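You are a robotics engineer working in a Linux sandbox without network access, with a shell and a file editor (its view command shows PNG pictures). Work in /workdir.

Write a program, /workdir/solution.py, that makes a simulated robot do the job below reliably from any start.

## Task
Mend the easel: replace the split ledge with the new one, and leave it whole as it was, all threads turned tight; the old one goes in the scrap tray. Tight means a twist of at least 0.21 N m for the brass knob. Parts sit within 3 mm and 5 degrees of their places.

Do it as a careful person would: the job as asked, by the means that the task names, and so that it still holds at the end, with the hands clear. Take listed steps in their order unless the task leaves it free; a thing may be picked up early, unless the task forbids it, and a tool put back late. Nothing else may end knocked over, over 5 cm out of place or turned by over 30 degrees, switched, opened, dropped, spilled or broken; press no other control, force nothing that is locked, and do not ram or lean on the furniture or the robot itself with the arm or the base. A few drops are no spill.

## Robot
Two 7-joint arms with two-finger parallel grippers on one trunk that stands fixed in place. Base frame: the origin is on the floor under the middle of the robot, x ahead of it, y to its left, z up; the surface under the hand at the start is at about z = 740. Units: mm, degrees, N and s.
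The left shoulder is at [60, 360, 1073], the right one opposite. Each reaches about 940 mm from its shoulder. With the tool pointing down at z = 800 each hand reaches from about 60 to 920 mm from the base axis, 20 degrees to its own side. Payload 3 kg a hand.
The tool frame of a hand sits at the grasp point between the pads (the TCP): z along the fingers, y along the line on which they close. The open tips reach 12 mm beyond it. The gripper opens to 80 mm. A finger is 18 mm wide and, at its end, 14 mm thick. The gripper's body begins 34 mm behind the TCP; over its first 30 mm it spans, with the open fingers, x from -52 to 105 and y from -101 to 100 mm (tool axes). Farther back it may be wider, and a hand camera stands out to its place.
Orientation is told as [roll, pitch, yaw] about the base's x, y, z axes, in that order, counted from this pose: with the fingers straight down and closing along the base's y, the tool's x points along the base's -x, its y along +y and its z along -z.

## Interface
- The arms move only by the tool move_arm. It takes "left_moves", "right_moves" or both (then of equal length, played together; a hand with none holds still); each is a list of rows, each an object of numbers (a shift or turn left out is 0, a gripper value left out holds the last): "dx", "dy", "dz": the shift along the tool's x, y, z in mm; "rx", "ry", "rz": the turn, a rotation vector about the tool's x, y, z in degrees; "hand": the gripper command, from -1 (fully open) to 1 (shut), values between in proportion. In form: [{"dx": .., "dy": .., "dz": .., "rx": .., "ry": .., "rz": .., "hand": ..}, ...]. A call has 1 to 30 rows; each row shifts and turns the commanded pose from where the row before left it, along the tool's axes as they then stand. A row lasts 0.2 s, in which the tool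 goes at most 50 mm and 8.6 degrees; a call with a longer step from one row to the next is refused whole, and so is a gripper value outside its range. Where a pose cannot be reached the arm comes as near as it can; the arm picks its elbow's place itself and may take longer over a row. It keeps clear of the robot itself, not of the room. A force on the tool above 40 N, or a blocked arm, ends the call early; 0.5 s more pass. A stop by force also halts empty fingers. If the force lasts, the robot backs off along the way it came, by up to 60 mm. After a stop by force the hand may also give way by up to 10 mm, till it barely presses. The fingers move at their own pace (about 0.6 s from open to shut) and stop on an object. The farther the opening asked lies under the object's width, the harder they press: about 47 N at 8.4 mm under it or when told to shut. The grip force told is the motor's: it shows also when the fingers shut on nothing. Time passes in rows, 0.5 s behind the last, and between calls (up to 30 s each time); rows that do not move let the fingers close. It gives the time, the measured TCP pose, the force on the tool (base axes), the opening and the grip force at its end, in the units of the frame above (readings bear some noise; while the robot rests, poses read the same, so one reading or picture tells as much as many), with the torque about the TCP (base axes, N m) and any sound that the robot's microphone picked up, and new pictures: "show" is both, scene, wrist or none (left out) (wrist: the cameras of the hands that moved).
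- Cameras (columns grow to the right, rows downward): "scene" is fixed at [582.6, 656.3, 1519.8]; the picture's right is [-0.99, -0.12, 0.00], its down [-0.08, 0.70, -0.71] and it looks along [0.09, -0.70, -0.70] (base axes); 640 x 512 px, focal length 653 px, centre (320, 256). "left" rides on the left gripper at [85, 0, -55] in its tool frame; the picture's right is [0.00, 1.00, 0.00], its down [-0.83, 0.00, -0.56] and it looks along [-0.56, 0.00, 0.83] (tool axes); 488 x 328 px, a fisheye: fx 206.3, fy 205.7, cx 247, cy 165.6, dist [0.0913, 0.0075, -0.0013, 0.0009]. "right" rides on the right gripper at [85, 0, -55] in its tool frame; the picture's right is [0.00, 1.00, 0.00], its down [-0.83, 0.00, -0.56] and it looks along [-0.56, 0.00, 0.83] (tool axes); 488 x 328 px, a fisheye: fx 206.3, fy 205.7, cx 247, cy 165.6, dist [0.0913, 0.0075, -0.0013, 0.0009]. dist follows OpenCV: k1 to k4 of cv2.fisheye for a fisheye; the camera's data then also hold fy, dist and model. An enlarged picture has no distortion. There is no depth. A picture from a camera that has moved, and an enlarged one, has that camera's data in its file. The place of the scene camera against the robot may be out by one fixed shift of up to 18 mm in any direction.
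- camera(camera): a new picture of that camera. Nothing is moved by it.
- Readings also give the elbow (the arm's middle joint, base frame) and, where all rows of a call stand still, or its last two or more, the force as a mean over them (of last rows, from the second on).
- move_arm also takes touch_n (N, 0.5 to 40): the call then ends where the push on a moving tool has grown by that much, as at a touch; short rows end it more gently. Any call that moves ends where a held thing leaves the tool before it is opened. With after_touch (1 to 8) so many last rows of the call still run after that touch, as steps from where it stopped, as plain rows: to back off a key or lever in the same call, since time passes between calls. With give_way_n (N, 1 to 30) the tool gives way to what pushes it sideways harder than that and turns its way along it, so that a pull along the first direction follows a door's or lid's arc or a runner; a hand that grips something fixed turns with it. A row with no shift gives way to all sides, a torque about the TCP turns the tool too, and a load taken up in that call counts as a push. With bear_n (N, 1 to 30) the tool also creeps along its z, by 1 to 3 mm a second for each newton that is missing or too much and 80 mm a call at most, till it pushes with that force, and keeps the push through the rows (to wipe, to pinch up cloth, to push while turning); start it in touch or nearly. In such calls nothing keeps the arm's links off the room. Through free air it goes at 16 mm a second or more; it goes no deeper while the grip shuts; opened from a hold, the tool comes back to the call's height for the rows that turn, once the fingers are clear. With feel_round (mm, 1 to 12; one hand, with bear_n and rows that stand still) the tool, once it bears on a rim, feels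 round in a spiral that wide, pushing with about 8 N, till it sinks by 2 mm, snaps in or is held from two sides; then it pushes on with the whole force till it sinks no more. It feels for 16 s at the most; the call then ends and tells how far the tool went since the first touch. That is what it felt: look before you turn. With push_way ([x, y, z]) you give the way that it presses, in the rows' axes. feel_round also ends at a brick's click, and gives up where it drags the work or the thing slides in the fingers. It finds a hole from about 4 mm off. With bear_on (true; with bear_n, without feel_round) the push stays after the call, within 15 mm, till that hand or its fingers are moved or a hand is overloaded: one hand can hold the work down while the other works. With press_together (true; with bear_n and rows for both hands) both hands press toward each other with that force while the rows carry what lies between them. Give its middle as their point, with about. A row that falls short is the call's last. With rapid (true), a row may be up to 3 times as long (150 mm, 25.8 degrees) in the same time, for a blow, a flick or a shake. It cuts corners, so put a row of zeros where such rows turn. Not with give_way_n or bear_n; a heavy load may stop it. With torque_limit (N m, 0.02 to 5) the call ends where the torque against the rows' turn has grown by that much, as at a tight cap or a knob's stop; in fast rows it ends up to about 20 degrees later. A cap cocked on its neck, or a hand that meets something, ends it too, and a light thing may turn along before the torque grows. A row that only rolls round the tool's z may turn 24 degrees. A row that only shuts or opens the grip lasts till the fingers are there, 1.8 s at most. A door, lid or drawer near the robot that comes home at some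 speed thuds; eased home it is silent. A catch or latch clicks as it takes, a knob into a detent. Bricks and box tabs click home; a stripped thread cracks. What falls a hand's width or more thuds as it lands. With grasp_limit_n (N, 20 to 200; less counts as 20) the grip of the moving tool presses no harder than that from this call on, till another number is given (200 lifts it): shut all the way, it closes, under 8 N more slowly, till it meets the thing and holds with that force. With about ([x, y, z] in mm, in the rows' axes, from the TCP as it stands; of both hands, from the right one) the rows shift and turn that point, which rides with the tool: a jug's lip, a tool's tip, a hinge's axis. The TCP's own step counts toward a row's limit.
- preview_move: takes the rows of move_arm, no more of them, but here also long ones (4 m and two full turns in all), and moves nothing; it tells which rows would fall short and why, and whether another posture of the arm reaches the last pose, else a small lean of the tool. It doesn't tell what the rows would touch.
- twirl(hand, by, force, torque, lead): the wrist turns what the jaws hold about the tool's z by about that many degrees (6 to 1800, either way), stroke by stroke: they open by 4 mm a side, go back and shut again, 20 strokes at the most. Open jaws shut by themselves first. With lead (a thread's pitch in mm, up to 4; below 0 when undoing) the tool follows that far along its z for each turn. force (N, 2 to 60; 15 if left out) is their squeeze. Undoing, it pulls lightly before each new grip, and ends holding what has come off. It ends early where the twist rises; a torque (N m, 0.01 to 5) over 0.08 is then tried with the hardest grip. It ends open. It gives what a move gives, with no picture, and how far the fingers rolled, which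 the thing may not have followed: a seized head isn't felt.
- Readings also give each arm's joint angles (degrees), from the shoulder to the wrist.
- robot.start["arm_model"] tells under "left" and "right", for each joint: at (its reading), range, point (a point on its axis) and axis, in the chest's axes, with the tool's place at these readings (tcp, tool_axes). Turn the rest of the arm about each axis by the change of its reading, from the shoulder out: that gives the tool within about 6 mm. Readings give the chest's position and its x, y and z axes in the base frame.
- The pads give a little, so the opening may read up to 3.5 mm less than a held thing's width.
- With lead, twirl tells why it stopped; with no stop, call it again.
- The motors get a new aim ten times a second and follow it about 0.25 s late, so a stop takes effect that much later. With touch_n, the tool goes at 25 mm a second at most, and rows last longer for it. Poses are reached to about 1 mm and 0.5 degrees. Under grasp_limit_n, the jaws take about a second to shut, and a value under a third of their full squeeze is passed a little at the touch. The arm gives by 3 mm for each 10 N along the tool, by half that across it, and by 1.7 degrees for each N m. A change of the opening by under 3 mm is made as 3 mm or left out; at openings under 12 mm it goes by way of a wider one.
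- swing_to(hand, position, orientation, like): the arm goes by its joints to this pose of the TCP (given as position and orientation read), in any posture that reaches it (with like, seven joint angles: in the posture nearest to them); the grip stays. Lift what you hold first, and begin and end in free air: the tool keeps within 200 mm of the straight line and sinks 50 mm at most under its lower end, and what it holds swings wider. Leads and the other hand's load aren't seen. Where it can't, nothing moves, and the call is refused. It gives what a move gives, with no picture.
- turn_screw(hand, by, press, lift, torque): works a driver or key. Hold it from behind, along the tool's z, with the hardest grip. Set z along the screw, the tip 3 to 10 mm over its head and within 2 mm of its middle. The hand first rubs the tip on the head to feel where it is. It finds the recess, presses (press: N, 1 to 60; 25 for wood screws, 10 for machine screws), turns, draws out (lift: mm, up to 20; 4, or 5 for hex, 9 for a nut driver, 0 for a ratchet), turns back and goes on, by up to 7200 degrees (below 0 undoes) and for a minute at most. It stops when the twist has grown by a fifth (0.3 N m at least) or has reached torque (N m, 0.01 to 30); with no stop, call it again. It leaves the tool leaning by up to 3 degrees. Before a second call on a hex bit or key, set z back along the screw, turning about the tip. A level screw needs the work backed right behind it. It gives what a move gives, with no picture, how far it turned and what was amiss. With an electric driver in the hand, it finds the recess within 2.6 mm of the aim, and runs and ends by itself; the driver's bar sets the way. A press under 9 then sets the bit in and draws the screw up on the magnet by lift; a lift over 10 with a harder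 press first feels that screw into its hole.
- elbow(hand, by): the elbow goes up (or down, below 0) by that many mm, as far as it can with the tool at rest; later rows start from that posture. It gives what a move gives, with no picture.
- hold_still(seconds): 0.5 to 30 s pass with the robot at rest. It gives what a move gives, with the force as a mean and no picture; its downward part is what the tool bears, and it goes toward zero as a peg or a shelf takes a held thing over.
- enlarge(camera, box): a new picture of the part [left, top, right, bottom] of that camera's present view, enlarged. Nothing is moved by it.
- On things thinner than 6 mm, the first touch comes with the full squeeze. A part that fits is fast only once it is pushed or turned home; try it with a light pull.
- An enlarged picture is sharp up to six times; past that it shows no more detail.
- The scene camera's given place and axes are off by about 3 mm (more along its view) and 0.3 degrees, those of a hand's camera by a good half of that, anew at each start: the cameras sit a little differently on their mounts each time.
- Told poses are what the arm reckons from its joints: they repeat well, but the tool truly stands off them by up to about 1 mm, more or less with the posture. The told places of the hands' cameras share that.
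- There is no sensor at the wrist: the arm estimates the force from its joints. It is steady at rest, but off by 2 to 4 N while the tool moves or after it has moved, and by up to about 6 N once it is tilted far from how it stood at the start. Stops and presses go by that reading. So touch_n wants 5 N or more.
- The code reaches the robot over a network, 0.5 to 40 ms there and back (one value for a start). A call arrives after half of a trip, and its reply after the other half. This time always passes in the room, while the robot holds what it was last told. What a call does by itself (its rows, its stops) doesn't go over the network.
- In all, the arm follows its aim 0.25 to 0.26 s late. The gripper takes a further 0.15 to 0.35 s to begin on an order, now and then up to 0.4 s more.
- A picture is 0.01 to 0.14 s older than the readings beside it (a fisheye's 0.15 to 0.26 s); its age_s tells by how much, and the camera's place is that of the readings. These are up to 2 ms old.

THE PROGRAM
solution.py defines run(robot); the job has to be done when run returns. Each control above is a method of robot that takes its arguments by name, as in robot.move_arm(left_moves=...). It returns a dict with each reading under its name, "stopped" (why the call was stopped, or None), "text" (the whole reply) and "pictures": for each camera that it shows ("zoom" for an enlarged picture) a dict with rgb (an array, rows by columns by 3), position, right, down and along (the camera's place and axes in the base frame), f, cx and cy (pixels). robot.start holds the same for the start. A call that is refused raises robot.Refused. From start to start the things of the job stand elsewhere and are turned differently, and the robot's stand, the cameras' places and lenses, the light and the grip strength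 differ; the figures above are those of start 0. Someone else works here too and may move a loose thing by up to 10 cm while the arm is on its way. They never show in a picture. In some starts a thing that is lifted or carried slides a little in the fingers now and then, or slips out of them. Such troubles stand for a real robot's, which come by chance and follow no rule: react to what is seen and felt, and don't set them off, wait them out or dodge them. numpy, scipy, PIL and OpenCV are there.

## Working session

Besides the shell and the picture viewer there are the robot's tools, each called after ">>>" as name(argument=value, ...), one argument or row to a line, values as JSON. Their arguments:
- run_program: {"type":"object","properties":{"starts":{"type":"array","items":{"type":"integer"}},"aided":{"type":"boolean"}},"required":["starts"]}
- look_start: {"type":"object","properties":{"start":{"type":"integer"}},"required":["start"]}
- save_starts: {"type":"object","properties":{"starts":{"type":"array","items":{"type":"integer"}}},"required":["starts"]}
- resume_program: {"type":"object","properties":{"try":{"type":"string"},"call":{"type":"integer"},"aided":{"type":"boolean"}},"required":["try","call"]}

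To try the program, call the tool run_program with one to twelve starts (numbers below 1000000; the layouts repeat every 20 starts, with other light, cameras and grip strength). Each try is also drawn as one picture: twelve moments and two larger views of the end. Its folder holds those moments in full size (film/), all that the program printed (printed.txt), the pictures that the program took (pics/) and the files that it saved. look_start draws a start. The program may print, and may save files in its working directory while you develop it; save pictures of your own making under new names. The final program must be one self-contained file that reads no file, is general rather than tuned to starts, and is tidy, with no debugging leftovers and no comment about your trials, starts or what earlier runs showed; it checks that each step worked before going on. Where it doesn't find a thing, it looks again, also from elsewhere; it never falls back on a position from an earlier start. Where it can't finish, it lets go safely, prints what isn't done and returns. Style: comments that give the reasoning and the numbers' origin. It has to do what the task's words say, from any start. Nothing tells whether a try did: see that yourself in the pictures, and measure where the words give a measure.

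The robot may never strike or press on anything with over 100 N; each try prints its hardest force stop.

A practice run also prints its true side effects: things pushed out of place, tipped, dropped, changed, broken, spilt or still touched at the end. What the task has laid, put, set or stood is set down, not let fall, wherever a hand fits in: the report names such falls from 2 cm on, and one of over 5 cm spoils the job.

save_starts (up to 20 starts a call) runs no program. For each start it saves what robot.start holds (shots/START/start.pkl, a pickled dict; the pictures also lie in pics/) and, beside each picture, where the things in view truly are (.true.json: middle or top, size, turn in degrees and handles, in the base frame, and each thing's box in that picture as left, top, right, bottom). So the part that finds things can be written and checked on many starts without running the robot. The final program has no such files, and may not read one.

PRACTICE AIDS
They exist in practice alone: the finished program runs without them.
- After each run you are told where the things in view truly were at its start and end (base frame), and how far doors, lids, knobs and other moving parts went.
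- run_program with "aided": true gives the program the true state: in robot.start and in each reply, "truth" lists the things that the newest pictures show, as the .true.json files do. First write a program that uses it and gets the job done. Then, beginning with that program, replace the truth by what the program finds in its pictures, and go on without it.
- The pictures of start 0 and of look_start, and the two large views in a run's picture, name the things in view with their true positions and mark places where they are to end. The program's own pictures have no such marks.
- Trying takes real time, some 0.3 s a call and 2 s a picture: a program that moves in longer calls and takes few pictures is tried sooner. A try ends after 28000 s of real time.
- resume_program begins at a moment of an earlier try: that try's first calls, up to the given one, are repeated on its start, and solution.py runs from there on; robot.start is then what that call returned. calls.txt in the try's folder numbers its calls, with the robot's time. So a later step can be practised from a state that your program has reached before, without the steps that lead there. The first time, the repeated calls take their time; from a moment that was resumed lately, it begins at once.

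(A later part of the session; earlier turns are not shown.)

```bash
cd /workdir; ls; ls dev; wc -l src/*.py; cat src/50_job.py
```

```text
__pycache__
dev
pics
runs
shots
solution.py
src
src_021
src_026
src_027
src_029
src_034
src_036
start0
b1.py
b10.py
b11.py
b2.py
b3.py
b4.py
b5.py
b6.py
b7.py
b7r.py
b8.py
b9.py
build.sh
cur.py
e1.py
e10.py
e11.py
e12.py
e13.py
e14.py
e15.py
e16.py
e17.py
e18.py
e19.py
e2.py
e20.py
e21.py
e22.py
e23.py
e24.py
e25.py
e26.py
e27.py
e3.py
e4.py
e5.py
e6.py
e7.py
e8.py
e9.py
ed.py
f.py
fk.py
l.py
lib0.py
m.png
m.py
oA.txt
oB.txt
only_survey.py
scenes0.png
scenes12.png
scenes18.png
scenes6.png
shelf.py
shelf2.py
shelf3.py
shelf4.py
shelf5.py
st.py
t1.py
t10.py
t11.py
t12.py
t13.py
t2.py
t3.py
t4.py
t5.py
t6.py
t7.py
t8.py
t9.py
tail.py
tri.py
v.py
vA.txt
vB.txt
x_drop.py
x_el2.py
x_elbow.py
x_far.py
x_lean.py
x_meas.py
x_off.py
x_over.py
x_rand.py
x_shelf.py
x_tight.py
x_tumble.py
  183 src/10_geometry.py
   62 src/20_parts.py
  247 src/30_vision.py
  218 src/40_arm.py
 1028 src/50_job.py
 1738 total
# ---------------------------------------------------------------------------
# The job.
# ---------------------------------------------------------------------------
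ON_EASEL, LOOSE, HELD, LOST = "on the easel", "loose", "held", "lost"
TIGHT = 0.21  # N m, as the task says
# The least share of an outline that has to lie on edges. Chance gives about 0.2, a clear true match 0.7.
SURE = 0.5
FAIR = 0.37  # where many of the edges are wood on wood: in a ledge, or between seated parts
FAINT = 0.25  # for the whole easel, which has still more such edges, and so many that chance counts less
LIKELY = 0.2  # from afar, for a closer look
IN_PLACE = 2.5  # the task's 3 mm, less the error of measuring
TRIES = 6
STROKE = 180.0  # of the wrist at a knob, well within the last joint's range
LEAST_ROOM = 1.5  # round the hand, as the arm reaches a pose only to about 1 mm
NUDGES = [(0, 0), (1, 0), (-1, 0), (0, 1), (0, -1)]  # for the same reason
BOARD = np.array([(-310, -480), (230, 480)])  # from the easel: our part of the table; other work and walls lie beyond
RIGHT_PARK = (40, -220)  # from the easel: behind the tray
OVER_LIP = (0, 0, 20)  # from the canvas's seat: 12 mm clear of the ledge's lip
IN_FRONT = (-140, 0, 20)  # and from there, till the hand's body, 101 mm to a side, is clear of the rods
LIGHT_GRIP = 24.0  # 3 mm under a knob's width across its flats: about a third of the full squeeze


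class GiveUp(Exception):
    pass


class Grip:
    """A way to hold a part: the tool's pose in its frame, and the width that the fingers close on.

    It takes the part as it lies in `lie`, and lays it down as in `then`. Without these, it is for the upright part.
    """

    def __init__(self, tool, width, room=18, lie=None, then=None):
        self.pose, self.width, self.opening, self.lie, self.then = tool, width, width + room, lie, then
        self.tips = lie is not None and lie[2, :3] @ then[2, :3] < 0.9
        self.failures = 0

    def hand(self, at):
        return hand_at(at @ self.pose, self.opening)


def grips_across(x, ys, z, width, side=1):
    """Each hand starts with its camera on its own side, where its last joint is near mid range."""
    return [Grip(pose((x, side * y, z), side * yaw) @ DOWN, width) for y in ys for yaw in (-90, 90)]


def ledge_grips(side):
    """By front lip and rib; where the hand has no room for that, lengthwise by an end block."""
    ends = [Grip(pose((-17, y, 27), yaw) @ DOWN, 18, room=12) for y in (-71, 71) for yaw in (0, 180)]
    return grips_across(-20, (8, -28, 28), 27, 30, side) + ends


def knob_grips(side):
    return [Grip(pose((0, 0, 19), side * yaw) @ DOWN, 28) for yaw in range(-90, 270, 45)]


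def lying(shape, turned):
    """The pose of the shape, so turned, on the ground with its middle over the origin."""
    return shifted(turned, (*-apply(turned, shape.middle)[:2], -shape.lowest(turned)))


def fallen_grips(shape, turn, tippings=(), y=0.0):
    """Grips for the shape as it lies after that turn: some that tip it, then upright ones that only carry it.

    A tipping (y, z, way, lean, last lean) has the hand's back toward +y or -y, and leans the hand toward its back,
    about the line on which the fingers close. Over the board it may lean by 46 degrees that way, and
    by 20 toward its camera; the fingers' corners then reach 15 mm below the TCP.
    """
    lie, grips = lying(shape, pose(turn=turn)), []
    carrying = [(y, max(apply(lie, shape.points)[:, 2].max() - 14, 13.5), way, 0, 0) for way in (-1, 1)]
    pads = np.mgrid[-9:10:2, -40:41, -10:13:2].reshape(3, -1).T
    for y, z, way, lean, last_lean in [*tippings, *carrying]:
        tool = inv(lie) @ pose((0, y, z), 90 * way) @ pose(turn=(0, lean, 0)) @ DOWN
        across = pads[shape.contains(apply(tool, pads)) > 0, 1]
        then = lying(shape, pose(turn=(0, last_lean - lean, 0)) @ pose(yaw=-90 * way) @ lie)
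        centred = tool @ pose((0, (across.min() + across.max()) / 2, 0))
        grips.append(Grip(centred, int(np.ptp(across)) + 1, lie=lie, then=then))
    return grips


def fallen_bar_grips(shape):
    """A bar on its side or back is stood on end, and from there laid down upright.

    It is held so near its end that this stays clear of the gripper's body.
    """
    (width, length, height), grips = shape.high - shape.low, []
    for turn, top in (90, width), (180, height), (270, width):
        tippings = [(end * (length / 2 - 22), max(top - 14, 16.5), end, 45, -45) for end in (-1, 1)]
        grips += fallen_grips(shape, (0, turn, 0), tippings)
    for end in -1, 1:
        grips += fallen_grips(shape, (90 * end, 0, 0), [(end * (height / 2 - 16.5), length - 22, end, -45, 45)])
    return grips


def fallen_knob_grips():
    """It may lie on head and neck, on the head's rim or on the dome, and rights itself from within 30 degrees."""
    grips = []
    for tilt in 62, 90, 180:
        y, lean = -4.5 * np.sin(np.radians(tilt)), max(46 - tilt, -20)  # the head's middle is 4.5 mm off the knob's
        grips += fallen_grips(KNOB, (tilt, 0, 0), [(y, 16.5, 1, lean, 46), (y, 16.5, -1, 46, lean)], y)
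    return grips


class Part:
    """A part, what is believed of it, and how it is handled.

    seat: its place on the easel. grips: the first is for work at the easel. park: where it is
    best laid meanwhile, from the easel. rest: how it lies upright on a level top. sweep: the turn
    about the vertical after which its outline is the same.
    """

    def __init__(self, name, shape, seat, grips, park=(-120, 200), rest=np.eye(4), sweep=360):
        self.name, self.shape, self.seat, self.grips = name, shape, pose(seat), grips
        self.park, self.rest, self.sweep = park, rest, sweep
        self.model, self.least_share = alone(shape), FAIR if shape is LEDGE else SURE
        self.place, self.pose, self.grip, self.in_hand = ON_EASEL, None, grips[0], None
        self.fallen, self.misses = False, 0
        self.firm_strokes = 0  # of a knob: how many in a row have found it tight

    @property
    def lies(self):
        """The ways in which it may now lie."""
        others = {id(grip.lie): grip.lie for grip in self.grips if grip.lie is not None and self.fallen}
        return [self.rest, *others.values()]

    @property
    def depth(self):
        """How far it reaches in between the fingers that hold it."""
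        return TIP - apply(self.in_hand, self.shape.points)[:, 2].min()

    def lose(self):
        self.place, self.fallen = LOST, True

    def grips_at(self, T):
        lie = max(self.lies, key=lambda lie: lie[2, :3] @ T[2, :3])
        return [grip for grip in self.grips if grip.lie is (None if lie is self.rest else lie)]

    def laid(self):
        """How it is to be laid down from the present grip."""
        return self.rest if self.grip.then is None else self.grip.then

    def search(self, at, views, reach, keep=5):
        """Poses worth fitting, on a level top round that point. No fall leaves a bar standing on end."""
        found = []
        for lie in self.lies:
            if self.shape is KNOB or abs(lie[2, 1]) < 0.5:
                half = self.sweep / 2 if lie is self.rest else 180
                found += search(self.model, shifted(lie, at), views, reach, np.arange(-half, half, 4), keep=keep)
        return found

    def freedom(self, wanted):
        """A knob is too stubby to show a small lean."""
        return UPRIGHT if self.shape is KNOB else wanted

    def shows(self, T, share, view):
        """Whether a fit is truly the part. A bar's long edges fit anywhere along it, so its ends count apart."""
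        return share > self.least_share and end_share(self.model, T, view) > FAIR


def around(model, T, margin):
    """Points that a picture has to take in to show the model with a margin."""
    points = np.vstack([apply(T @ offset, shape.points[::5]) for shape, offset in model])
    return np.vstack([points + step for step in margin * np.vstack([np.eye(3)[:2], -np.eye(3)[:2]])])


def best(fits):
    return max(fits, key=lambda fit: fit[1])


def bettered(fit, others):
    """The fit where the thing was expected stands, unless another is better by more than chance."""
    other = best(others)
    return other if other[1] > fit[1] + 0.03 else fit


def ranked(fits):
    return sorted(fits, key=lambda fit: -fit[1])


def likely(model, guesses, view, freedom):
    """Up to three guesses, at different places, that fit a picture from afar well enough for a closer look."""
    fits = [refine(model, T, [view], SLIDING, (5, 3, 2)) for T in guesses]
    found = []
    for T, share in ranked(refine(model, T, [view], freedom, (3, 2, 1.5)) for T, _ in fits if view.in_sight(model, T)):
        if share > LIKELY and all(norm((T - other)[:2, 3]) > 25 for other in found):
            found.append(T)
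    return found[:3]


class Job:
    def __init__(self, robot):
        readings = dict(robot.start)
        self.left, self.right = Arm(robot, "left", readings), Arm(robot, "right", readings)
        # Ledges and canvas are held 8 mm off their middle: only so does the hand, with its
        # box on one side, go down between the rods.
        self.old = Part("split ledge", LEDGE, (0, 0, 36), ledge_grips(-1), RIGHT_PARK)
        self.old.grips += [grip for grip in fallen_bar_grips(LEDGE) if not grip.tips]  # scrap may lie any way up
        self.new = Part("new ledge", LEDGE, (0, 0, 36), ledge_grips(1) + fallen_bar_grips(LEDGE))
        self.new.place = LOST
        self.canvas = Part("canvas", CANVAS, (-19.5, 0, 50), grips_across(0, (8, -20, 40, -45), 70, 16),
                           (-160, 0), sweep=180)
        # Its 7 mm lip, 43 mm from the back edge, makes the holder lean on a table; on another part it leans more.
        self.holder = Part("canvas holder", HOLDER, (0, 0, 140), grips_across(-11, (0, -35, 35), 17, 48),
                           (-130, 330), pose((0, 0, 2.1), turn=(0, 9.5, 0)))
        self.holder.grips += fallen_bar_grips(HOLDER) + fallen_grips(HOLDER, (0, 22, 0))
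        self.crown = Part("crown bar", CROWN, (0, 0, 172), grips_across(0, (0, -40, 40), 13.5, 24),
                          (-160, 160), sweep=180)
        # The crown bar is the same either way up.
        self.crown.grips += [grip for grip in fallen_bar_grips(CROWN) if tilt_of(grip.lie) < 135]
        self.knobs = [Part(f"{name} knob", KNOB, (0, side * ROD_Y, KNOB_Z), knob_grips(1) + fallen_knob_grips(),
                           (x, 380), sweep=1) for name, side, x in (("left", 1, 10), ("right", -1, -50))]
        self.parts = [self.old, self.new, self.canvas, self.holder, self.crown, *self.knobs]
        # The left arm has the new ledge and the free mat on its side, and the right one the tray.
        self.for_right_arm, self.working = [self.old], self.left
        self.easel = self.home = self.tray = self.leaflet = None
        self.overviews, self.mat_tint, self.yellow, self.bad_spots = [], None, False, []

    # ----- what is known -----

    @property
    def floor(self):
        return BOARD_Z if self.easel is None else self.easel[2, 3]

    def assembly(self, without=None):
        seated = [(part.shape, part.seat) for part in self.parts if part.place == ON_EASEL and part is not without]
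        return [(FOOT, np.eye(4)), (RODS, np.eye(4))] + seated

    def things(self, without=None, easel=True):
        """All that is known to stand about, as (shape, pose)."""
        found = [(part.shape, part.pose) for part in self.parts if part.place == LOOSE and part is not without]
        found += [(shape, T) for shape, T in ((TRAY, self.tray), (LEAFLET, self.leaflet)) if T is not None]
        if easel and self.easel is not None:
            found += [(shape, self.easel @ seat) for shape, seat in self.assembly(without)]
        return found

    def beneath(self, part):
        """The part on the board, straight under where it was last known to be."""
        return shifted(part.pose, (0, 0, self.floor - part.shape.lowest(part.pose)))

    def obstacles(self):
        # Anything may have been shifted meanwhile, so the board counts as covered with low parts.
        lost = [(part.shape, self.beneath(part)) for part in self.parts if part.place == LOST and part.pose is not None]
        return self.things() + lost + [(LITTER, pose((0, 0, self.floor)))]

    def onto_board(self, T, margin=0):
        """The nearest pose that is over the board by the margin."""
        local = inv(self.home) @ T
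        local[:2, 3] = np.clip(local[:2, 3], BOARD[0] + margin, BOARD[1] - margin)
        return self.home @ local

    def on_mat(self, points):
        return norm(self.tints(points * (1, 1, 0) + (0, 0, self.floor)) - self.mat_tint) < 0.15

    def borne(self, part, T):
        """Whether the part, at T, would rest on something and not in it, to the 4 mm by which a fit may be out."""
        points, others = apply(T, part.shape.points), self.things(part)
        heights = points[:, 2] - self.floor
        sunk = heights < np.where(self.on_mat(points), -4, -13)  # beside the board, the table is 9 mm lower
        if sunk.any() or any(shape.contains(apply(inv(at), points), 4).any() for shape, at in others):
            return False
        return min(heights.min(), gap([(part.shape, T)], others)) < 4

    def go(self, arm, target):
        arm.travel(target, self.obstacles())

    def go_to_look(self, arm, target):
        self.go(arm, arm.within_reach(self.onto_board(target, 80)))

    def withdraw(self, arm):
        """Straight up, till the hand is above everything."""
        rise = arm.clear_height(arm.pose, self.obstacles()) - arm.pose[2, 3]
        if rise > 2:
            arm.rise(rise, pace=20)

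    def rest(self, arm):
        """Out of the other arm's way, and low, which keeps the forearm off shelves beside the table."""
        self.withdraw(arm)
        self.go(arm, self.home @ pose((40, 320 * arm.side, 140), -90 * arm.side) @ DOWN)

    def owner(self, part):
        return self.right if part in self.for_right_arm else self.left

    def turn_to(self, arm):
        """Gets the other arm out of this one's way, and calibrates its camera."""
< truncated lines 397-829 >
...      return
            self.park(arm)
        raise GiveUp(f"the {part.name} couldn't be set upright")

    def free_spots(self, arm, part, room=10):
        """Bare pieces of mat where the hand fits, now and at the later steps; those near the part's own first."""
        others = self.things(part)
        later = [ledge.grips[0].hand(self.easel @ ledge.seat) for ledge in (self.old, self.new)]
        later += [other.grip.hand(other.pose) for other in self.parts if other.place == LOOSE]
        points = apply(part.laid(), part.shape.points)
        low, high = points.min(0) - 6, points.max(0) + 6
        patch = np.array([(x, y, 0) for x in np.linspace(low[0], high[0], 5) for y in np.linspace(low[1], high[1], 9)])
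        spots = product(range(-220, 110, 10), range(-320, 420, 10), (0, -90, 90, 180))
        for x, y, yaw in sorted(spots, key=lambda spot: norm(np.subtract(spot[:2], part.park)) + abs(spot[2])):
            spot = self.home @ pose((x, y, 0), yaw)
            T = spot @ part.laid()
            hands, wrist = [part.grip.hand(T)], (BEND, pose((T @ part.grip.pose)[:3, 3]) @ DOWN)
            if arm is self.owner(part) and not part.grip.tips:
                hands.append(part.grips_at(T)[0].hand(T))
            if (all(self.handy(arm, H) and np.allclose(arm.within_reach(H), H) for _, H in hands)
                    and all(norm((T - bad)[:2, 3]) > 50 for bad in self.bad_spots)
                    and self.on_mat(apply(spot, patch)).mean() > 0.95
                    and gap([(part.shape, T)], others + later) > room + 5 and gap(hands, others) > room
                    and gap([wrist], others) > 25):  # the forearm rises only slowly from it
                yield T

    def set_down(self, arm, T):
        """Lowers the held part till it is felt to rest at T, and lets go."""
        part = arm.load
        self.go(arm, T @ inv(part.in_hand))
        self.see_load(arm)
        target = T @ inv(part.in_hand)
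        if arm.feel_to(shifted(target, (0, 0, 8)), pace=5) < 3:
            arm.feel_to(shifted(target, (0, 0, -14)))
        if arm.pose[2, 3] - target[2, 3] > 6:
            raise Setback(f"the {part.name} met something on its way down")
        self.let_go(arm, LOST if part.grip.tips else LOOSE)  # a tipped part has yet to settle

    def let_go(self, arm, place):
        part = arm.load
        arm.load, part.place, part.pose = None, place, arm.pose @ part.in_hand
        for grip in part.grips:
            grip.failures = 0
        arm.open(part.grip.opening)
        self.withdraw(arm)

    def park(self, arm):
        part = arm.load
        if part is None:
            return
        spot = next(self.free_spots(arm, part), None)
        if spot is None:  # where parts lay before, the mat may be bare by now
            self.map_mat(arm)
            spot = next(self.free_spots(arm, part, room=5), None)
        if spot is None:
            raise GiveUp(f"there is no room to lay down the {part.name}")
        try:
            self.set_down(arm, spot)
        except Setback:
            if arm.load:
                self.bad_spots.append(spot)
            raise

    # ----- the knobs -----

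    def begin_stroke(self, arm, knob, way):
        """Takes the open fingers round the knob to where the last joint has a stroke before it; way 1 tightens.

        The hand follows the knob's height but keeps its axis: an error in centring it anew would
        walk the light easel on by twice that error at each stroke.
        """
        arm.open(knob.grip.opening)
        arm.roll(arm.side * arm.roll_now - way * STROKE / 2)
        self.see_between_fingers(arm, knob)
        knob.seat[2, 3] = knob.pose[2, 3] - self.floor
        x, y, z = (inv(arm.pose) @ knob.pose @ knob.grip.pose)[:3, 3]
        pull = max(1 - 2 / max(np.hypot(x, y), 1e-6), 0)  # only what is over 2 mm
        arm.play([{"dx": pull * x, "dy": pull * y, "dz": z}, {}])

    def comes_off(self, arm):
        """A light pull, at which a knob that its thread holds stays put; then a longer one, to weigh it."""
        start, pulled = arm.pose[2, 3], 2.5
        arm.play([{"dz": -2.5}, {}, {}])
        if arm.pose[2, 3] - start > 1.0:
            arm.play([{"dz": -2}] * 3 + [{}])
            if not arm.laden:
                return True
            pulled += 6
        arm.play([{"dz": pulled / 3}] * 3)
        return False

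    def unscrew(self, arm, knob):
        self.reach_round(arm, knob)
        for stroke in range(24):  # twice what its six turns take
            self.begin_stroke(arm, knob, -1)
            in_hand, turn = inv(arm.pose) @ knob.pose, STROKE
            if stroke % 4 == 0 and knob.seat[2, 3] < KNOB_Z + 1.5:
                # It takes the hardest grip to break it loose, and a push to keep the easel from turning.
                self.clasp(arm, knob)
                arm.play([{"dz": 2}] + [{"rz": -6}] * 8 + [{"dz": -2}])
                turn -= 48
            arm.set_fingers(LIGHT_GRIP)  # which slips harmlessly at the thread's end
            arm.roll(-turn)
            if knob.seat[2, 3] > KNOB_Z + 4.5 or stroke > 11:
                self.clasp(arm, knob)
                if self.comes_off(arm):
                    knob.pose, knob.seat[2, 3] = arm.pose @ in_hand, KNOB_Z
                    self.lift(arm, knob)
                    return
        raise Setback(f"the {knob.name} didn't come off")

    def start_thread(self, arm, knob):
        target = self.line_up(arm, knob)
        for nudge in NUDGES:
            arm.move(shifted(target, (*nudge, 14)), pace=5)
            arm.feel_to(shifted(target, (*nudge, 1)), pace=1.5)
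            # Its thread takes about 6 mm above the seat; 9 mm above, it stands on the stud's tip.
            if 3.5 < arm.pose[2, 3] - target[2, 3] < 7.7:
                break
        else:
            raise Setback(f"the {knob.name} missed its stud")
        arm.play([{"dz": 0.1, "rz": 8}] * 8, about=knob.in_hand[:3, 3].tolist())
        arm.load, knob.place, knob.pose = None, ON_EASEL, arm.pose @ knob.in_hand
        arm.open(knob.grip.opening)
        arm.move(knob.pose @ knob.grip.pose, pace=2)

    def tighten(self, arm, knob):
        """A slow stroke with the hardest grip, whose pads slip before the thread suffers; tells whether it is tight.

        The twist wavers as the pads ride over the head's twelve corners, so it is taken as a mean of
        eight steps. The knob keeps the twist of the peaks, which is more.
        """
        def step(by):
            arm.play([{"rz": by}, {}, {}])
            return arm.read("wrist_torque")[2]
        idle = np.mean([step(2) for _ in range(6)])
        self.clasp(arm, knob)
        arm.play([{"dz": 1.5}])  # the push keeps the easel from turning
        twists, tight = [0.0], False
        while len(twists) <= 24 and not tight:
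            # Shorter steps once it resists: a long slip would roll the head out from between the pads.
            twists.append(step(5 if twists[-1] > TIGHT else 7) - idle)
            tight = len(twists) > 8 and np.mean(twists[-8:]) > TIGHT
        arm.play([{"dz": -1.5}])
        return tight

    # ----- the steps -----

    def take_off(self, part):
        arm = self.turn_to(self.owner(part))
        if part.place == LOST:
            self.recover(arm, part)
        if part.place == ON_EASEL and part.shape is KNOB:
            self.unscrew(arm, part)
        self.pick_squarely(arm, part)
        self.park(arm)

    def scrap(self, part):
        arm = self.turn_to(self.owner(part))
        self.pick(arm, part)
        self.find_tray(arm)
        # The ledge and the open fingers in its middle, whichever way round suits the wrist.
        laid = lying(part.shape, part.rest if part.grip.lie is None else part.grip.lie)
        spots = [self.tray @ pose(yaw=yaw) @ pose((4, 0, 4)) @ laid for yaw in (0, 180)]
        self.set_down(arm, min(spots, key=lambda T: abs(arm.roll_at(T @ inv(part.in_hand)))))
        self.find(arm, part)
        points = apply(inv(self.tray) @ part.pose, part.shape.points)
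        if (np.abs(points[:, :2]) > TRAY.high[:2]).any() or points[:, 2].min() > 10:
            raise Setback(f"the {part.name} didn't end in the tray")

    def line_up(self, arm, part):
        """Measures easel and held part in the same camera, and returns the tool's pose at the seat."""
        self.pick_squarely(arm, part)
        if part is self.canvas:
            station = (part.seat @ part.grip.pose)[:3, 3] + IN_FRONT
        else:  # a bar stays in front of the easel's foot, so as not to hide the rods
            height = STUD_TOP + PASS_OVER + part.grip.pose[2, 3] - part.shape.low[2]
            station = (0 if part.shape is KNOB else -100, part.seat[1, 3], height)
        view = self.see_easel(arm, station)
        if arm.load is None:
            raise Setback("the easel had shifted")
        # The parts have play on the rods, so the last word on where to aim comes from the rods alone.
        view.blockers += [(shape, self.easel @ seat, 1.0) for shape, seat in self.assembly()[2:]]
        T, share = refine(alone(RODS), self.easel, [view], SLIDING, (1.3, 0.9, 0.7))
        if share > FAIR and norm((T - self.easel)[:3, 3]) < 1.5:
            self.easel = T
        measured = self.see_load(arm)
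        target = self.easel @ part.seat @ inv(part.in_hand)
        room = gap([hand_at(target, part.grip.opening)], self.things())
        if not measured or not arm.suits(target) or room < LEAST_ROOM:
            self.park(arm)
            raise Setback(f"the {part.name} sat badly in the fingers")
        return target

    def into_groove(self, arm, target):
        """Takes the canvas to just above the groove's floor; returns the pose to end at."""
        self.slide_canvas(arm, target, IN_FRONT, OVER_LIP)
        arm.feel_to(shifted(target, (0, 0, 4)))
        # Near the groove's back it carries the holder, whose weight lies far back, without tipping it.
        return shifted(target, self.easel[:3, 0] * 1.0)

    def onto_rods(self, arm, seated):
        """Takes a bar to just above its seat, slowly past the ends of studs and rods; returns the pose to end at."""
        self.go(arm, seated)
        seat = arm.load.seat[2, 3]
        for nudge in NUDGES:
            target = shifted(seated, (*nudge, 0))
            arm.feel_to(shifted(target, (0, 0, STUD_TOP + 5 - seat)), pace=5)
            if arm.feel_to(shifted(target, (0, 0, max(ROD_TOP - 5 - seat, 14)))) < 2:
                arm.feel_to(shifted(target, (0, 0, 6)), pace=5)
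                break
        return target

    def lower_onto_seat(self, arm, part):
        target = self.line_up(arm, part)
        target = self.into_groove(arm, target) if part is self.canvas else self.onto_rods(arm, target)
        arm.feel_to(shifted(target, (0, 0, -5)))
        if arm.pose[2, 3] - target[2, 3] > 2.5:  # it may have slid in the fingers on the way
            self.see_load(arm)
        short = (arm.pose @ part.in_hand - self.easel @ part.seat)[2, 3]
        if abs(short) > 2.5:
            self.draw_off(arm)
            raise Setback(f"the {part.name} stopped {short:+.0f} mm from the height of its seat")
        self.let_go(arm, ON_EASEL)

    def put_on(self, part):
        arm = self.turn_to(self.owner(part))
        if part.place != ON_EASEL:
            self.lower_onto_seat(arm, part)
        off = self.check_seat(arm, part)
        # The rods hold the other parts to within 1 mm, but the canvas has 2 mm of play each way.
        if part is self.canvas and part.place == ON_EASEL and off > IN_PLACE:
            self.lower_onto_seat(arm, part)
            off = self.check_seat(arm, part)
        if part.place != ON_EASEL:
            raise Setback(f"the {part.name} didn't show in its place")
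        if part is self.canvas and off > 3:
            print(f"The canvas seems to stand {off:.1f} mm off its place.")

    def screw_on(self, knob):
        arm = self.turn_to(self.owner(knob))
        if knob.place == LOST:
            self.recover(arm, knob)
        if knob.place == ON_EASEL:
            self.reach_round(arm, knob)
        else:
            self.start_thread(arm, knob)
        for stroke in range(24):
            self.begin_stroke(arm, knob, 1)
            height = knob.seat[2, 3] - KNOB_Z
            if height > 0.7 and stroke < 13:
                arm.set_fingers(LIGHT_GRIP)
                arm.roll(STROKE)
            elif height > 2:
                self.unscrew(arm, knob)
                raise Setback(f"the {knob.name} didn't run down its thread")
            else:
                # The torque reading wanders by 0.1 N m, so it takes two strokes in a row to be believed.
                knob.firm_strokes = knob.firm_strokes + 1 if self.tighten(arm, knob) else 0
            if knob.firm_strokes >= 2:
                arm.open(knob.grip.opening)
                self.withdraw(arm)
                return
        raise Setback(f"the {knob.name} didn't come tight")

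    def back_off(self):
        for arm in self.left, self.right:
            if arm.load is None and arm.opening < arm.opened_to - 3:  # the fingers may have closed on something
                arm.open(arm.opened_to)
            self.withdraw(arm)

    def persist(self, step, *parts):
        for tries_left in reversed(range(TRIES)):
            try:
                return step(*parts)
            except Setback as setback:
                if not tries_left:
                    raise
                print(f"Trying again: {setback}.")
                self.back_off()

    def stand_down(self):
        """Lays down what is held, if need be where it came from, and takes the hands clear."""
        arm = self.working
        with suppress(Setback, GiveUp):
            self.back_off()
            self.persist(self.park, arm)
        with suppress(Setback):
            if arm.load:
                self.set_down(arm, arm.load.pose)

    def do(self):
        steps = [("find the things", self.survey)]
        steps += [(f"take off the {part.name}", self.take_off, part)
                  for part in (*self.knobs, self.crown, self.holder, self.canvas)]
        steps += [("lay the split ledge in the scrap tray", self.scrap, self.old)]
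        steps += [(f"put on the {part.name}", self.put_on, part)
                  for part in (self.new, self.canvas, self.holder, self.crown)]
        steps += [(f"screw the {knob.name} tight", self.screw_on, knob) for knob in self.knobs]
        steps += [("take the hand clear", lambda: self.rest(self.working))]
        for done, (_, *step) in enumerate(steps):
            try:
                self.persist(*step)
            except (Setback, GiveUp) as reason:
                self.stand_down()
                print(f"Stopped, as {reason}. Not done: {'; '.join(name for name, *_ in steps[done:])}.")
                return
        print("The easel is mended, and the split ledge lies in the scrap tray.")


def run(robot):
    Job(robot).do()
```

```bash
cd /workdir; cat src/10_geometry.py src/20_parts.py
```

```text
from contextlib import suppress
from functools import lru_cache
from itertools import product

import cv2
import numpy as np
from scipy.spatial.transform import Rotation

# ---------------------------------------------------------------------------
# Poses are 4x4 matrices in mm; angles are in degrees.
# ---------------------------------------------------------------------------


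def pose(at=(0, 0, 0), yaw=0.0, turn=None):
    T = np.eye(4)
    T[:3, :3] = Rotation.from_rotvec([0, 0, yaw] if turn is None else turn, degrees=True).as_matrix()
    T[:3, 3] = at
    return T


def inv(T):
    out = np.eye(4)
    out[:3, :3] = T[:3, :3].T
    out[:3, 3] = -T[:3, :3].T @ T[:3, 3]
    return out


def apply(T, points):
    return np.asarray(points, float) @ T[:3, :3].T + T[:3, 3]


def turn_of(T):
    return Rotation.from_matrix(T[:3, :3]).as_rotvec(degrees=True)


def yaw_of(T):
    """Heading of a part, from its long (y) axis."""
    return np.degrees(np.arctan2(-T[0, 1], T[1, 1]))


def tilt_of(T):
    return np.degrees(np.arccos(np.clip(T[2, 2], -1, 1)))


def wrap(angle):
    return (angle + 180) % 360 - 180


def shifted(T, by):
    return pose(by) @ T


def at_height(T, z):
    return shifted(T, (0, 0, z - T[2, 3]))


def upright(T):
    return pose(T[:3, 3], yaw_of(T))


def norm(v):
    return np.linalg.norm(v, axis=-1)


class Shape:
    """A solid of boxes (x0, x1, y0, y1, z0, z1) and upright posts (x, y, r, z0, z1).

    Holes are given like posts and only add their rims to the outline.
    """

    def __init__(self, boxes=(), posts=(), holes=(), spacing=2.0):
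        self.boxes = np.array(boxes, float).reshape(-1, 3, 2)
        self.posts = np.array(posts, float).reshape(-1, 5)
        self.spacing = spacing
        points, tangents = [], []
        for box in self.boxes:
            for axis in range(3):
                a, b = [k for k in range(3) if k != axis]
                for i in range(2):
                    for j in range(2):
                        run = self._spread(*box[axis])
                        P = np.zeros((len(run), 3))
                        P[:, axis], P[:, a], P[:, b] = run, box[a, i], box[b, j]
                        # A crease has solid in one or three of the four quarters round it.
                        solid = sum(self.contains(P + 0.05 * (s * np.eye(3)[a] + t * np.eye(3)[b]))
                                    for s in (-1, 1) for t in (-1, 1))
                        P = P[solid % 2 == 1]
                        points.append(P)
                        tangents.append(np.tile(np.eye(3)[axis], (len(P), 1)))
        for x, y, r, z0, z1 in [*self.posts, *holes]:
            angle = self._spread(0, 2 * np.pi * r, 0.75) / r
            c, s = np.cos(angle), np.sin(angle)
            for z in (z0, z1):
                points.append(np.c_[x + r * c, y + r * s, 0 * c + z])
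                tangents.append(np.c_[-s, c, 0 * c])
        self.points, self.tangents = np.vstack(points), np.vstack(tangents)
        self.low, self.high = self.points.min(0), self.points.max(0)
        self.middle = (self.low + self.high) / 2
        self.blocks = [*self.boxes, *(np.array([(x - r, x + r), (y - r, y + r), (z0, z1)])
                                      for x, y, r, z0, z1 in self.posts)]

    def _spread(self, start, end, density=1.0):
        n = max(1, int((end - start) / (self.spacing * density)))
        return start + (np.arange(n) + 0.5) * (end - start) / n

    def lowest(self, T):
        return apply(T, self.points)[:, 2].min()

    def contains(self, P, depth=0.0):
        """1 for the points that lie deeper than that in a box or post, else 0."""
        inside = np.zeros(len(P), bool)
        for box in self.boxes:
            inside |= ((P > box[:, 0] + depth) & (P < box[:, 1] - depth)).all(1)
        for x, y, r, z0, z1 in self.posts:
            inside |= (norm(P[:, :2] - (x, y)) < r - depth) & (P[:, 2] > z0 + depth) & (P[:, 2] < z1 - depth)
        return inside.astype(int)

    def distance(self, P):
        """Least distance from any of the points to the solid (0 inside)."""
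        gaps = [norm(np.maximum(np.maximum(box[:, 0] - P, P - box[:, 1]), 0)).min() for box in self.boxes]
        for x, y, r, z0, z1 in self.posts:
            radial = np.maximum(norm(P[:, :2] - (x, y)) - r, 0)
            gaps.append(np.hypot(radial, np.maximum(np.maximum(z0 - P[:, 2], P[:, 2] - z1), 0)).min())
        return min(gaps)

    def hides(self, P, eye, margin):
        """Which of the points the solid, grown by the margin, hides from the eye."""
        ray = eye - P
        ray = np.where(np.abs(ray) < 1e-9, 1e-9, ray)
        hidden = np.zeros(len(P), bool)
        for box in self.boxes:
            t0, t1 = (box[:, 0] - margin - P) / ray, (box[:, 1] + margin - P) / ray
            hidden |= np.maximum(np.minimum(t0, t1).max(1), 0) < np.minimum(np.maximum(t0, t1).min(1), 1)
        for x, y, r, z0, z1 in self.posts:
            offset = P[:, :2] - (x, y)
            a = (ray[:, :2] ** 2).sum(1)
            b = (offset * ray[:, :2]).sum(1)
            square = b * b - a * ((offset ** 2).sum(1) - (r + margin) ** 2)
            root = np.sqrt(np.maximum(square, 0))
            t0, t1 = (z0 - margin - P[:, 2]) / ray[:, 2], (z1 + margin - P[:, 2]) / ray[:, 2]
            enter = np.maximum(np.maximum((-b - root) / a, np.minimum(t0, t1)), 0)
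            leave = np.minimum(np.minimum((-b + root) / a, np.maximum(t0, t1)), 1)
            hidden |= (square > 0) & (enter < leave)
        return hidden

    def outline(self, eye):
        """The edge points, with their directions, that an eye at this place sees."""
        points, tangents = [self.points], [self.tangents]
        for x, y, r, z0, z1 in self.posts:
            away = eye[:2] - (x, y)
            spread = np.arccos(min(r / max(norm(away), 1e-6), 1.0))
            z = self._spread(z0, z1, 0.75)
            for angle in np.arctan2(away[1], away[0]) + np.array([-spread, spread]):
                points.append(np.c_[0 * z + x + r * np.cos(angle), 0 * z + y + r * np.sin(angle), z])
                tangents.append(np.tile([0.0, 0.0, 1.0], (len(z), 1)))
        points, tangents = np.vstack(points), np.vstack(tangents)
        seen = ~self.hides(points, eye, -0.05)
        return points[seen], tangents[seen]


def gap(bodies, others):
    """Least distance between two lists of (shape, pose), looked at up to 60 mm."""
    least = 60.0
    for a, A in bodies:
        for b, B in others:
            between = inv(B) @ A
            if norm(apply(between, a.middle) - b.middle) < (norm(a.high - a.low) + norm(b.high - b.low)) / 2 + least:
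                least = min(least, b.distance(apply(between, a.points)), a.distance(apply(inv(between), b.points)))
    return least


def rise_to_clear(points, others, margin):
    """How far the points have to rise to pass over the (shape, pose) list by the margin."""
    rise = -np.inf
    for shape, T in others:
        local, up = apply(inv(T), points), np.where(np.abs(T[2, :3]) < 1e-9, 1e-9, T[2, :3])
        for block in shape.blocks:
            t0, t1 = (block[:, 0] - margin - local) / up, (block[:, 1] + margin - local) / up
            enter, leave = np.minimum(t0, t1).max(1), np.maximum(t0, t1).min(1)
            rise = max(rise, leave[enter < leave].max(initial=-np.inf))
    return rise


# ---------------------------------------------------------------------------
# The parts, measured in enlarged pictures. Each has its origin on its
# underside, midway between the rods if it has holes for them; x points to the
# easel's back and y along it.
# ---------------------------------------------------------------------------
ROD_Y = 55.0
ROD_TOP, STUD_TOP = 171.0, 193.0
KNOB_Z = 184.0  # a knob that is screwed home; its thread takes 6 mm higher
BOARD_Z = 749.0  # the 9 mm work board on a table at about 740; felt more exactly later


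def both(make):
    return [make(side) for side in (-1, 1)]


def span(side, near, far):
    return sorted((side * near, side * far))


# The foot's edges are rounded, so its outline lies a little inside its 110 x 170 x 16.
FOOT = Shape(boxes=[(-59.7, 49.7, -84.7, 84.7, 0.5, 15.7)] + both(lambda s: (-32, 10, *span(s, 44, 66), 15.7, 36)),
             spacing=3.0)
# The rods are what parts are aimed at, so their outline is set closely, to weigh more in a fit.
RODS = Shape(posts=both(lambda s: (0, s * ROD_Y, 6, 36, 170.5)) + both(lambda s: (0, s * ROD_Y, 3, 172, 192.2)),
             spacing=0.8)
LEDGE = Shape(boxes=[(-35, 13, -80, 80, 0, 14), (-35, -30, -80, 80, 14, 22), (-9.5, -5, -40, 40, 14, 22)]
              + both(lambda s: (-30, -12.2, *span(s, 62.2, 80), 14, 22)),
              holes=both(lambda s: (0, s * ROD_Y, 6.9, 0, 14)))
CANVAS = Shape(boxes=[(-8, 8, -60, 60, 0, 90)])
HOLDER = Shape(boxes=[(-35, 13, -72, 72, 0, 14), (-35, -30, -45, 45, -7, 0)],
               holes=both(lambda s: (0, s * ROD_Y, 6.9, 0, 14)))
CROWN = Shape(boxes=[(-12, 12, -72, 72, 0, 12)], holes=both(lambda s: (0, s * ROD_Y, 3.75, 0, 12)))
KNOB = Shape(posts=[(0, 0, 8, 0, 12), (0, 0, 13.8, 12, 22), (0, 0, 0.1, 24.9, 25)], spacing=1.2)  # neck, head, dome
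TRAY = Shape(boxes=[(-60, 60, -115, 115, 0, 3)] + both(lambda s: (*span(s, 57, 60), -115, 115, 3, 28))
             + both(lambda s: (-57, 57, *span(s, 112, 115), 3, 28)), spacing=4.0)
LEAFLET = Shape(boxes=[(0, 1, -210, 210, 0, 297)], spacing=8.0)  # A3; it leans back by 30 degrees
BEND = Shape(posts=[(0, 0, 130, -270, -170)], spacing=6.0)  # of the wrist, in the tool frame; it may stand to any side
LITTER = Shape(boxes=[(0, 1200, -800, 800, 0, 28)], spacing=500.0)  # as high as the tray and any lying part


@lru_cache
def hand_shape(opening, leaning=False):
    """The gripper in its tool frame: from the data sheet, and from pictures for the fingers."""
    half = opening / 2
    return Shape(boxes=[(-20, 20, -101, 100, -50, -34), (-32, 32, -101, 100, -100, -50),  # body
                        (-52, -30, -21, 21, -92, -45), (30, 70, -8, 8, -105, -60),  # back box, camera arm
                        (66, 105, -16, 16, -75, -36)]  # camera
                 + both(lambda s: (-9, 9, *span(s, half, half + 15), -10, 12))
                 + both(lambda s: (-11, 11, *span(s, half + 4, half + 28), -34, -10)),
                 posts=[(0, 0, 44, -260, -112), *(BEND.posts if leaning else [])], spacing=6.0)


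def hand_at(T, opening):
    return hand_shape(opening, tilt_of(T) < 150), T


@lru_cache
def finger_shape(opening):
    """What of the gripper can hide things from its own camera."""
    return Shape(boxes=np.delete(hand_shape(opening).boxes, [3, 4], axis=0), spacing=50.0)
```

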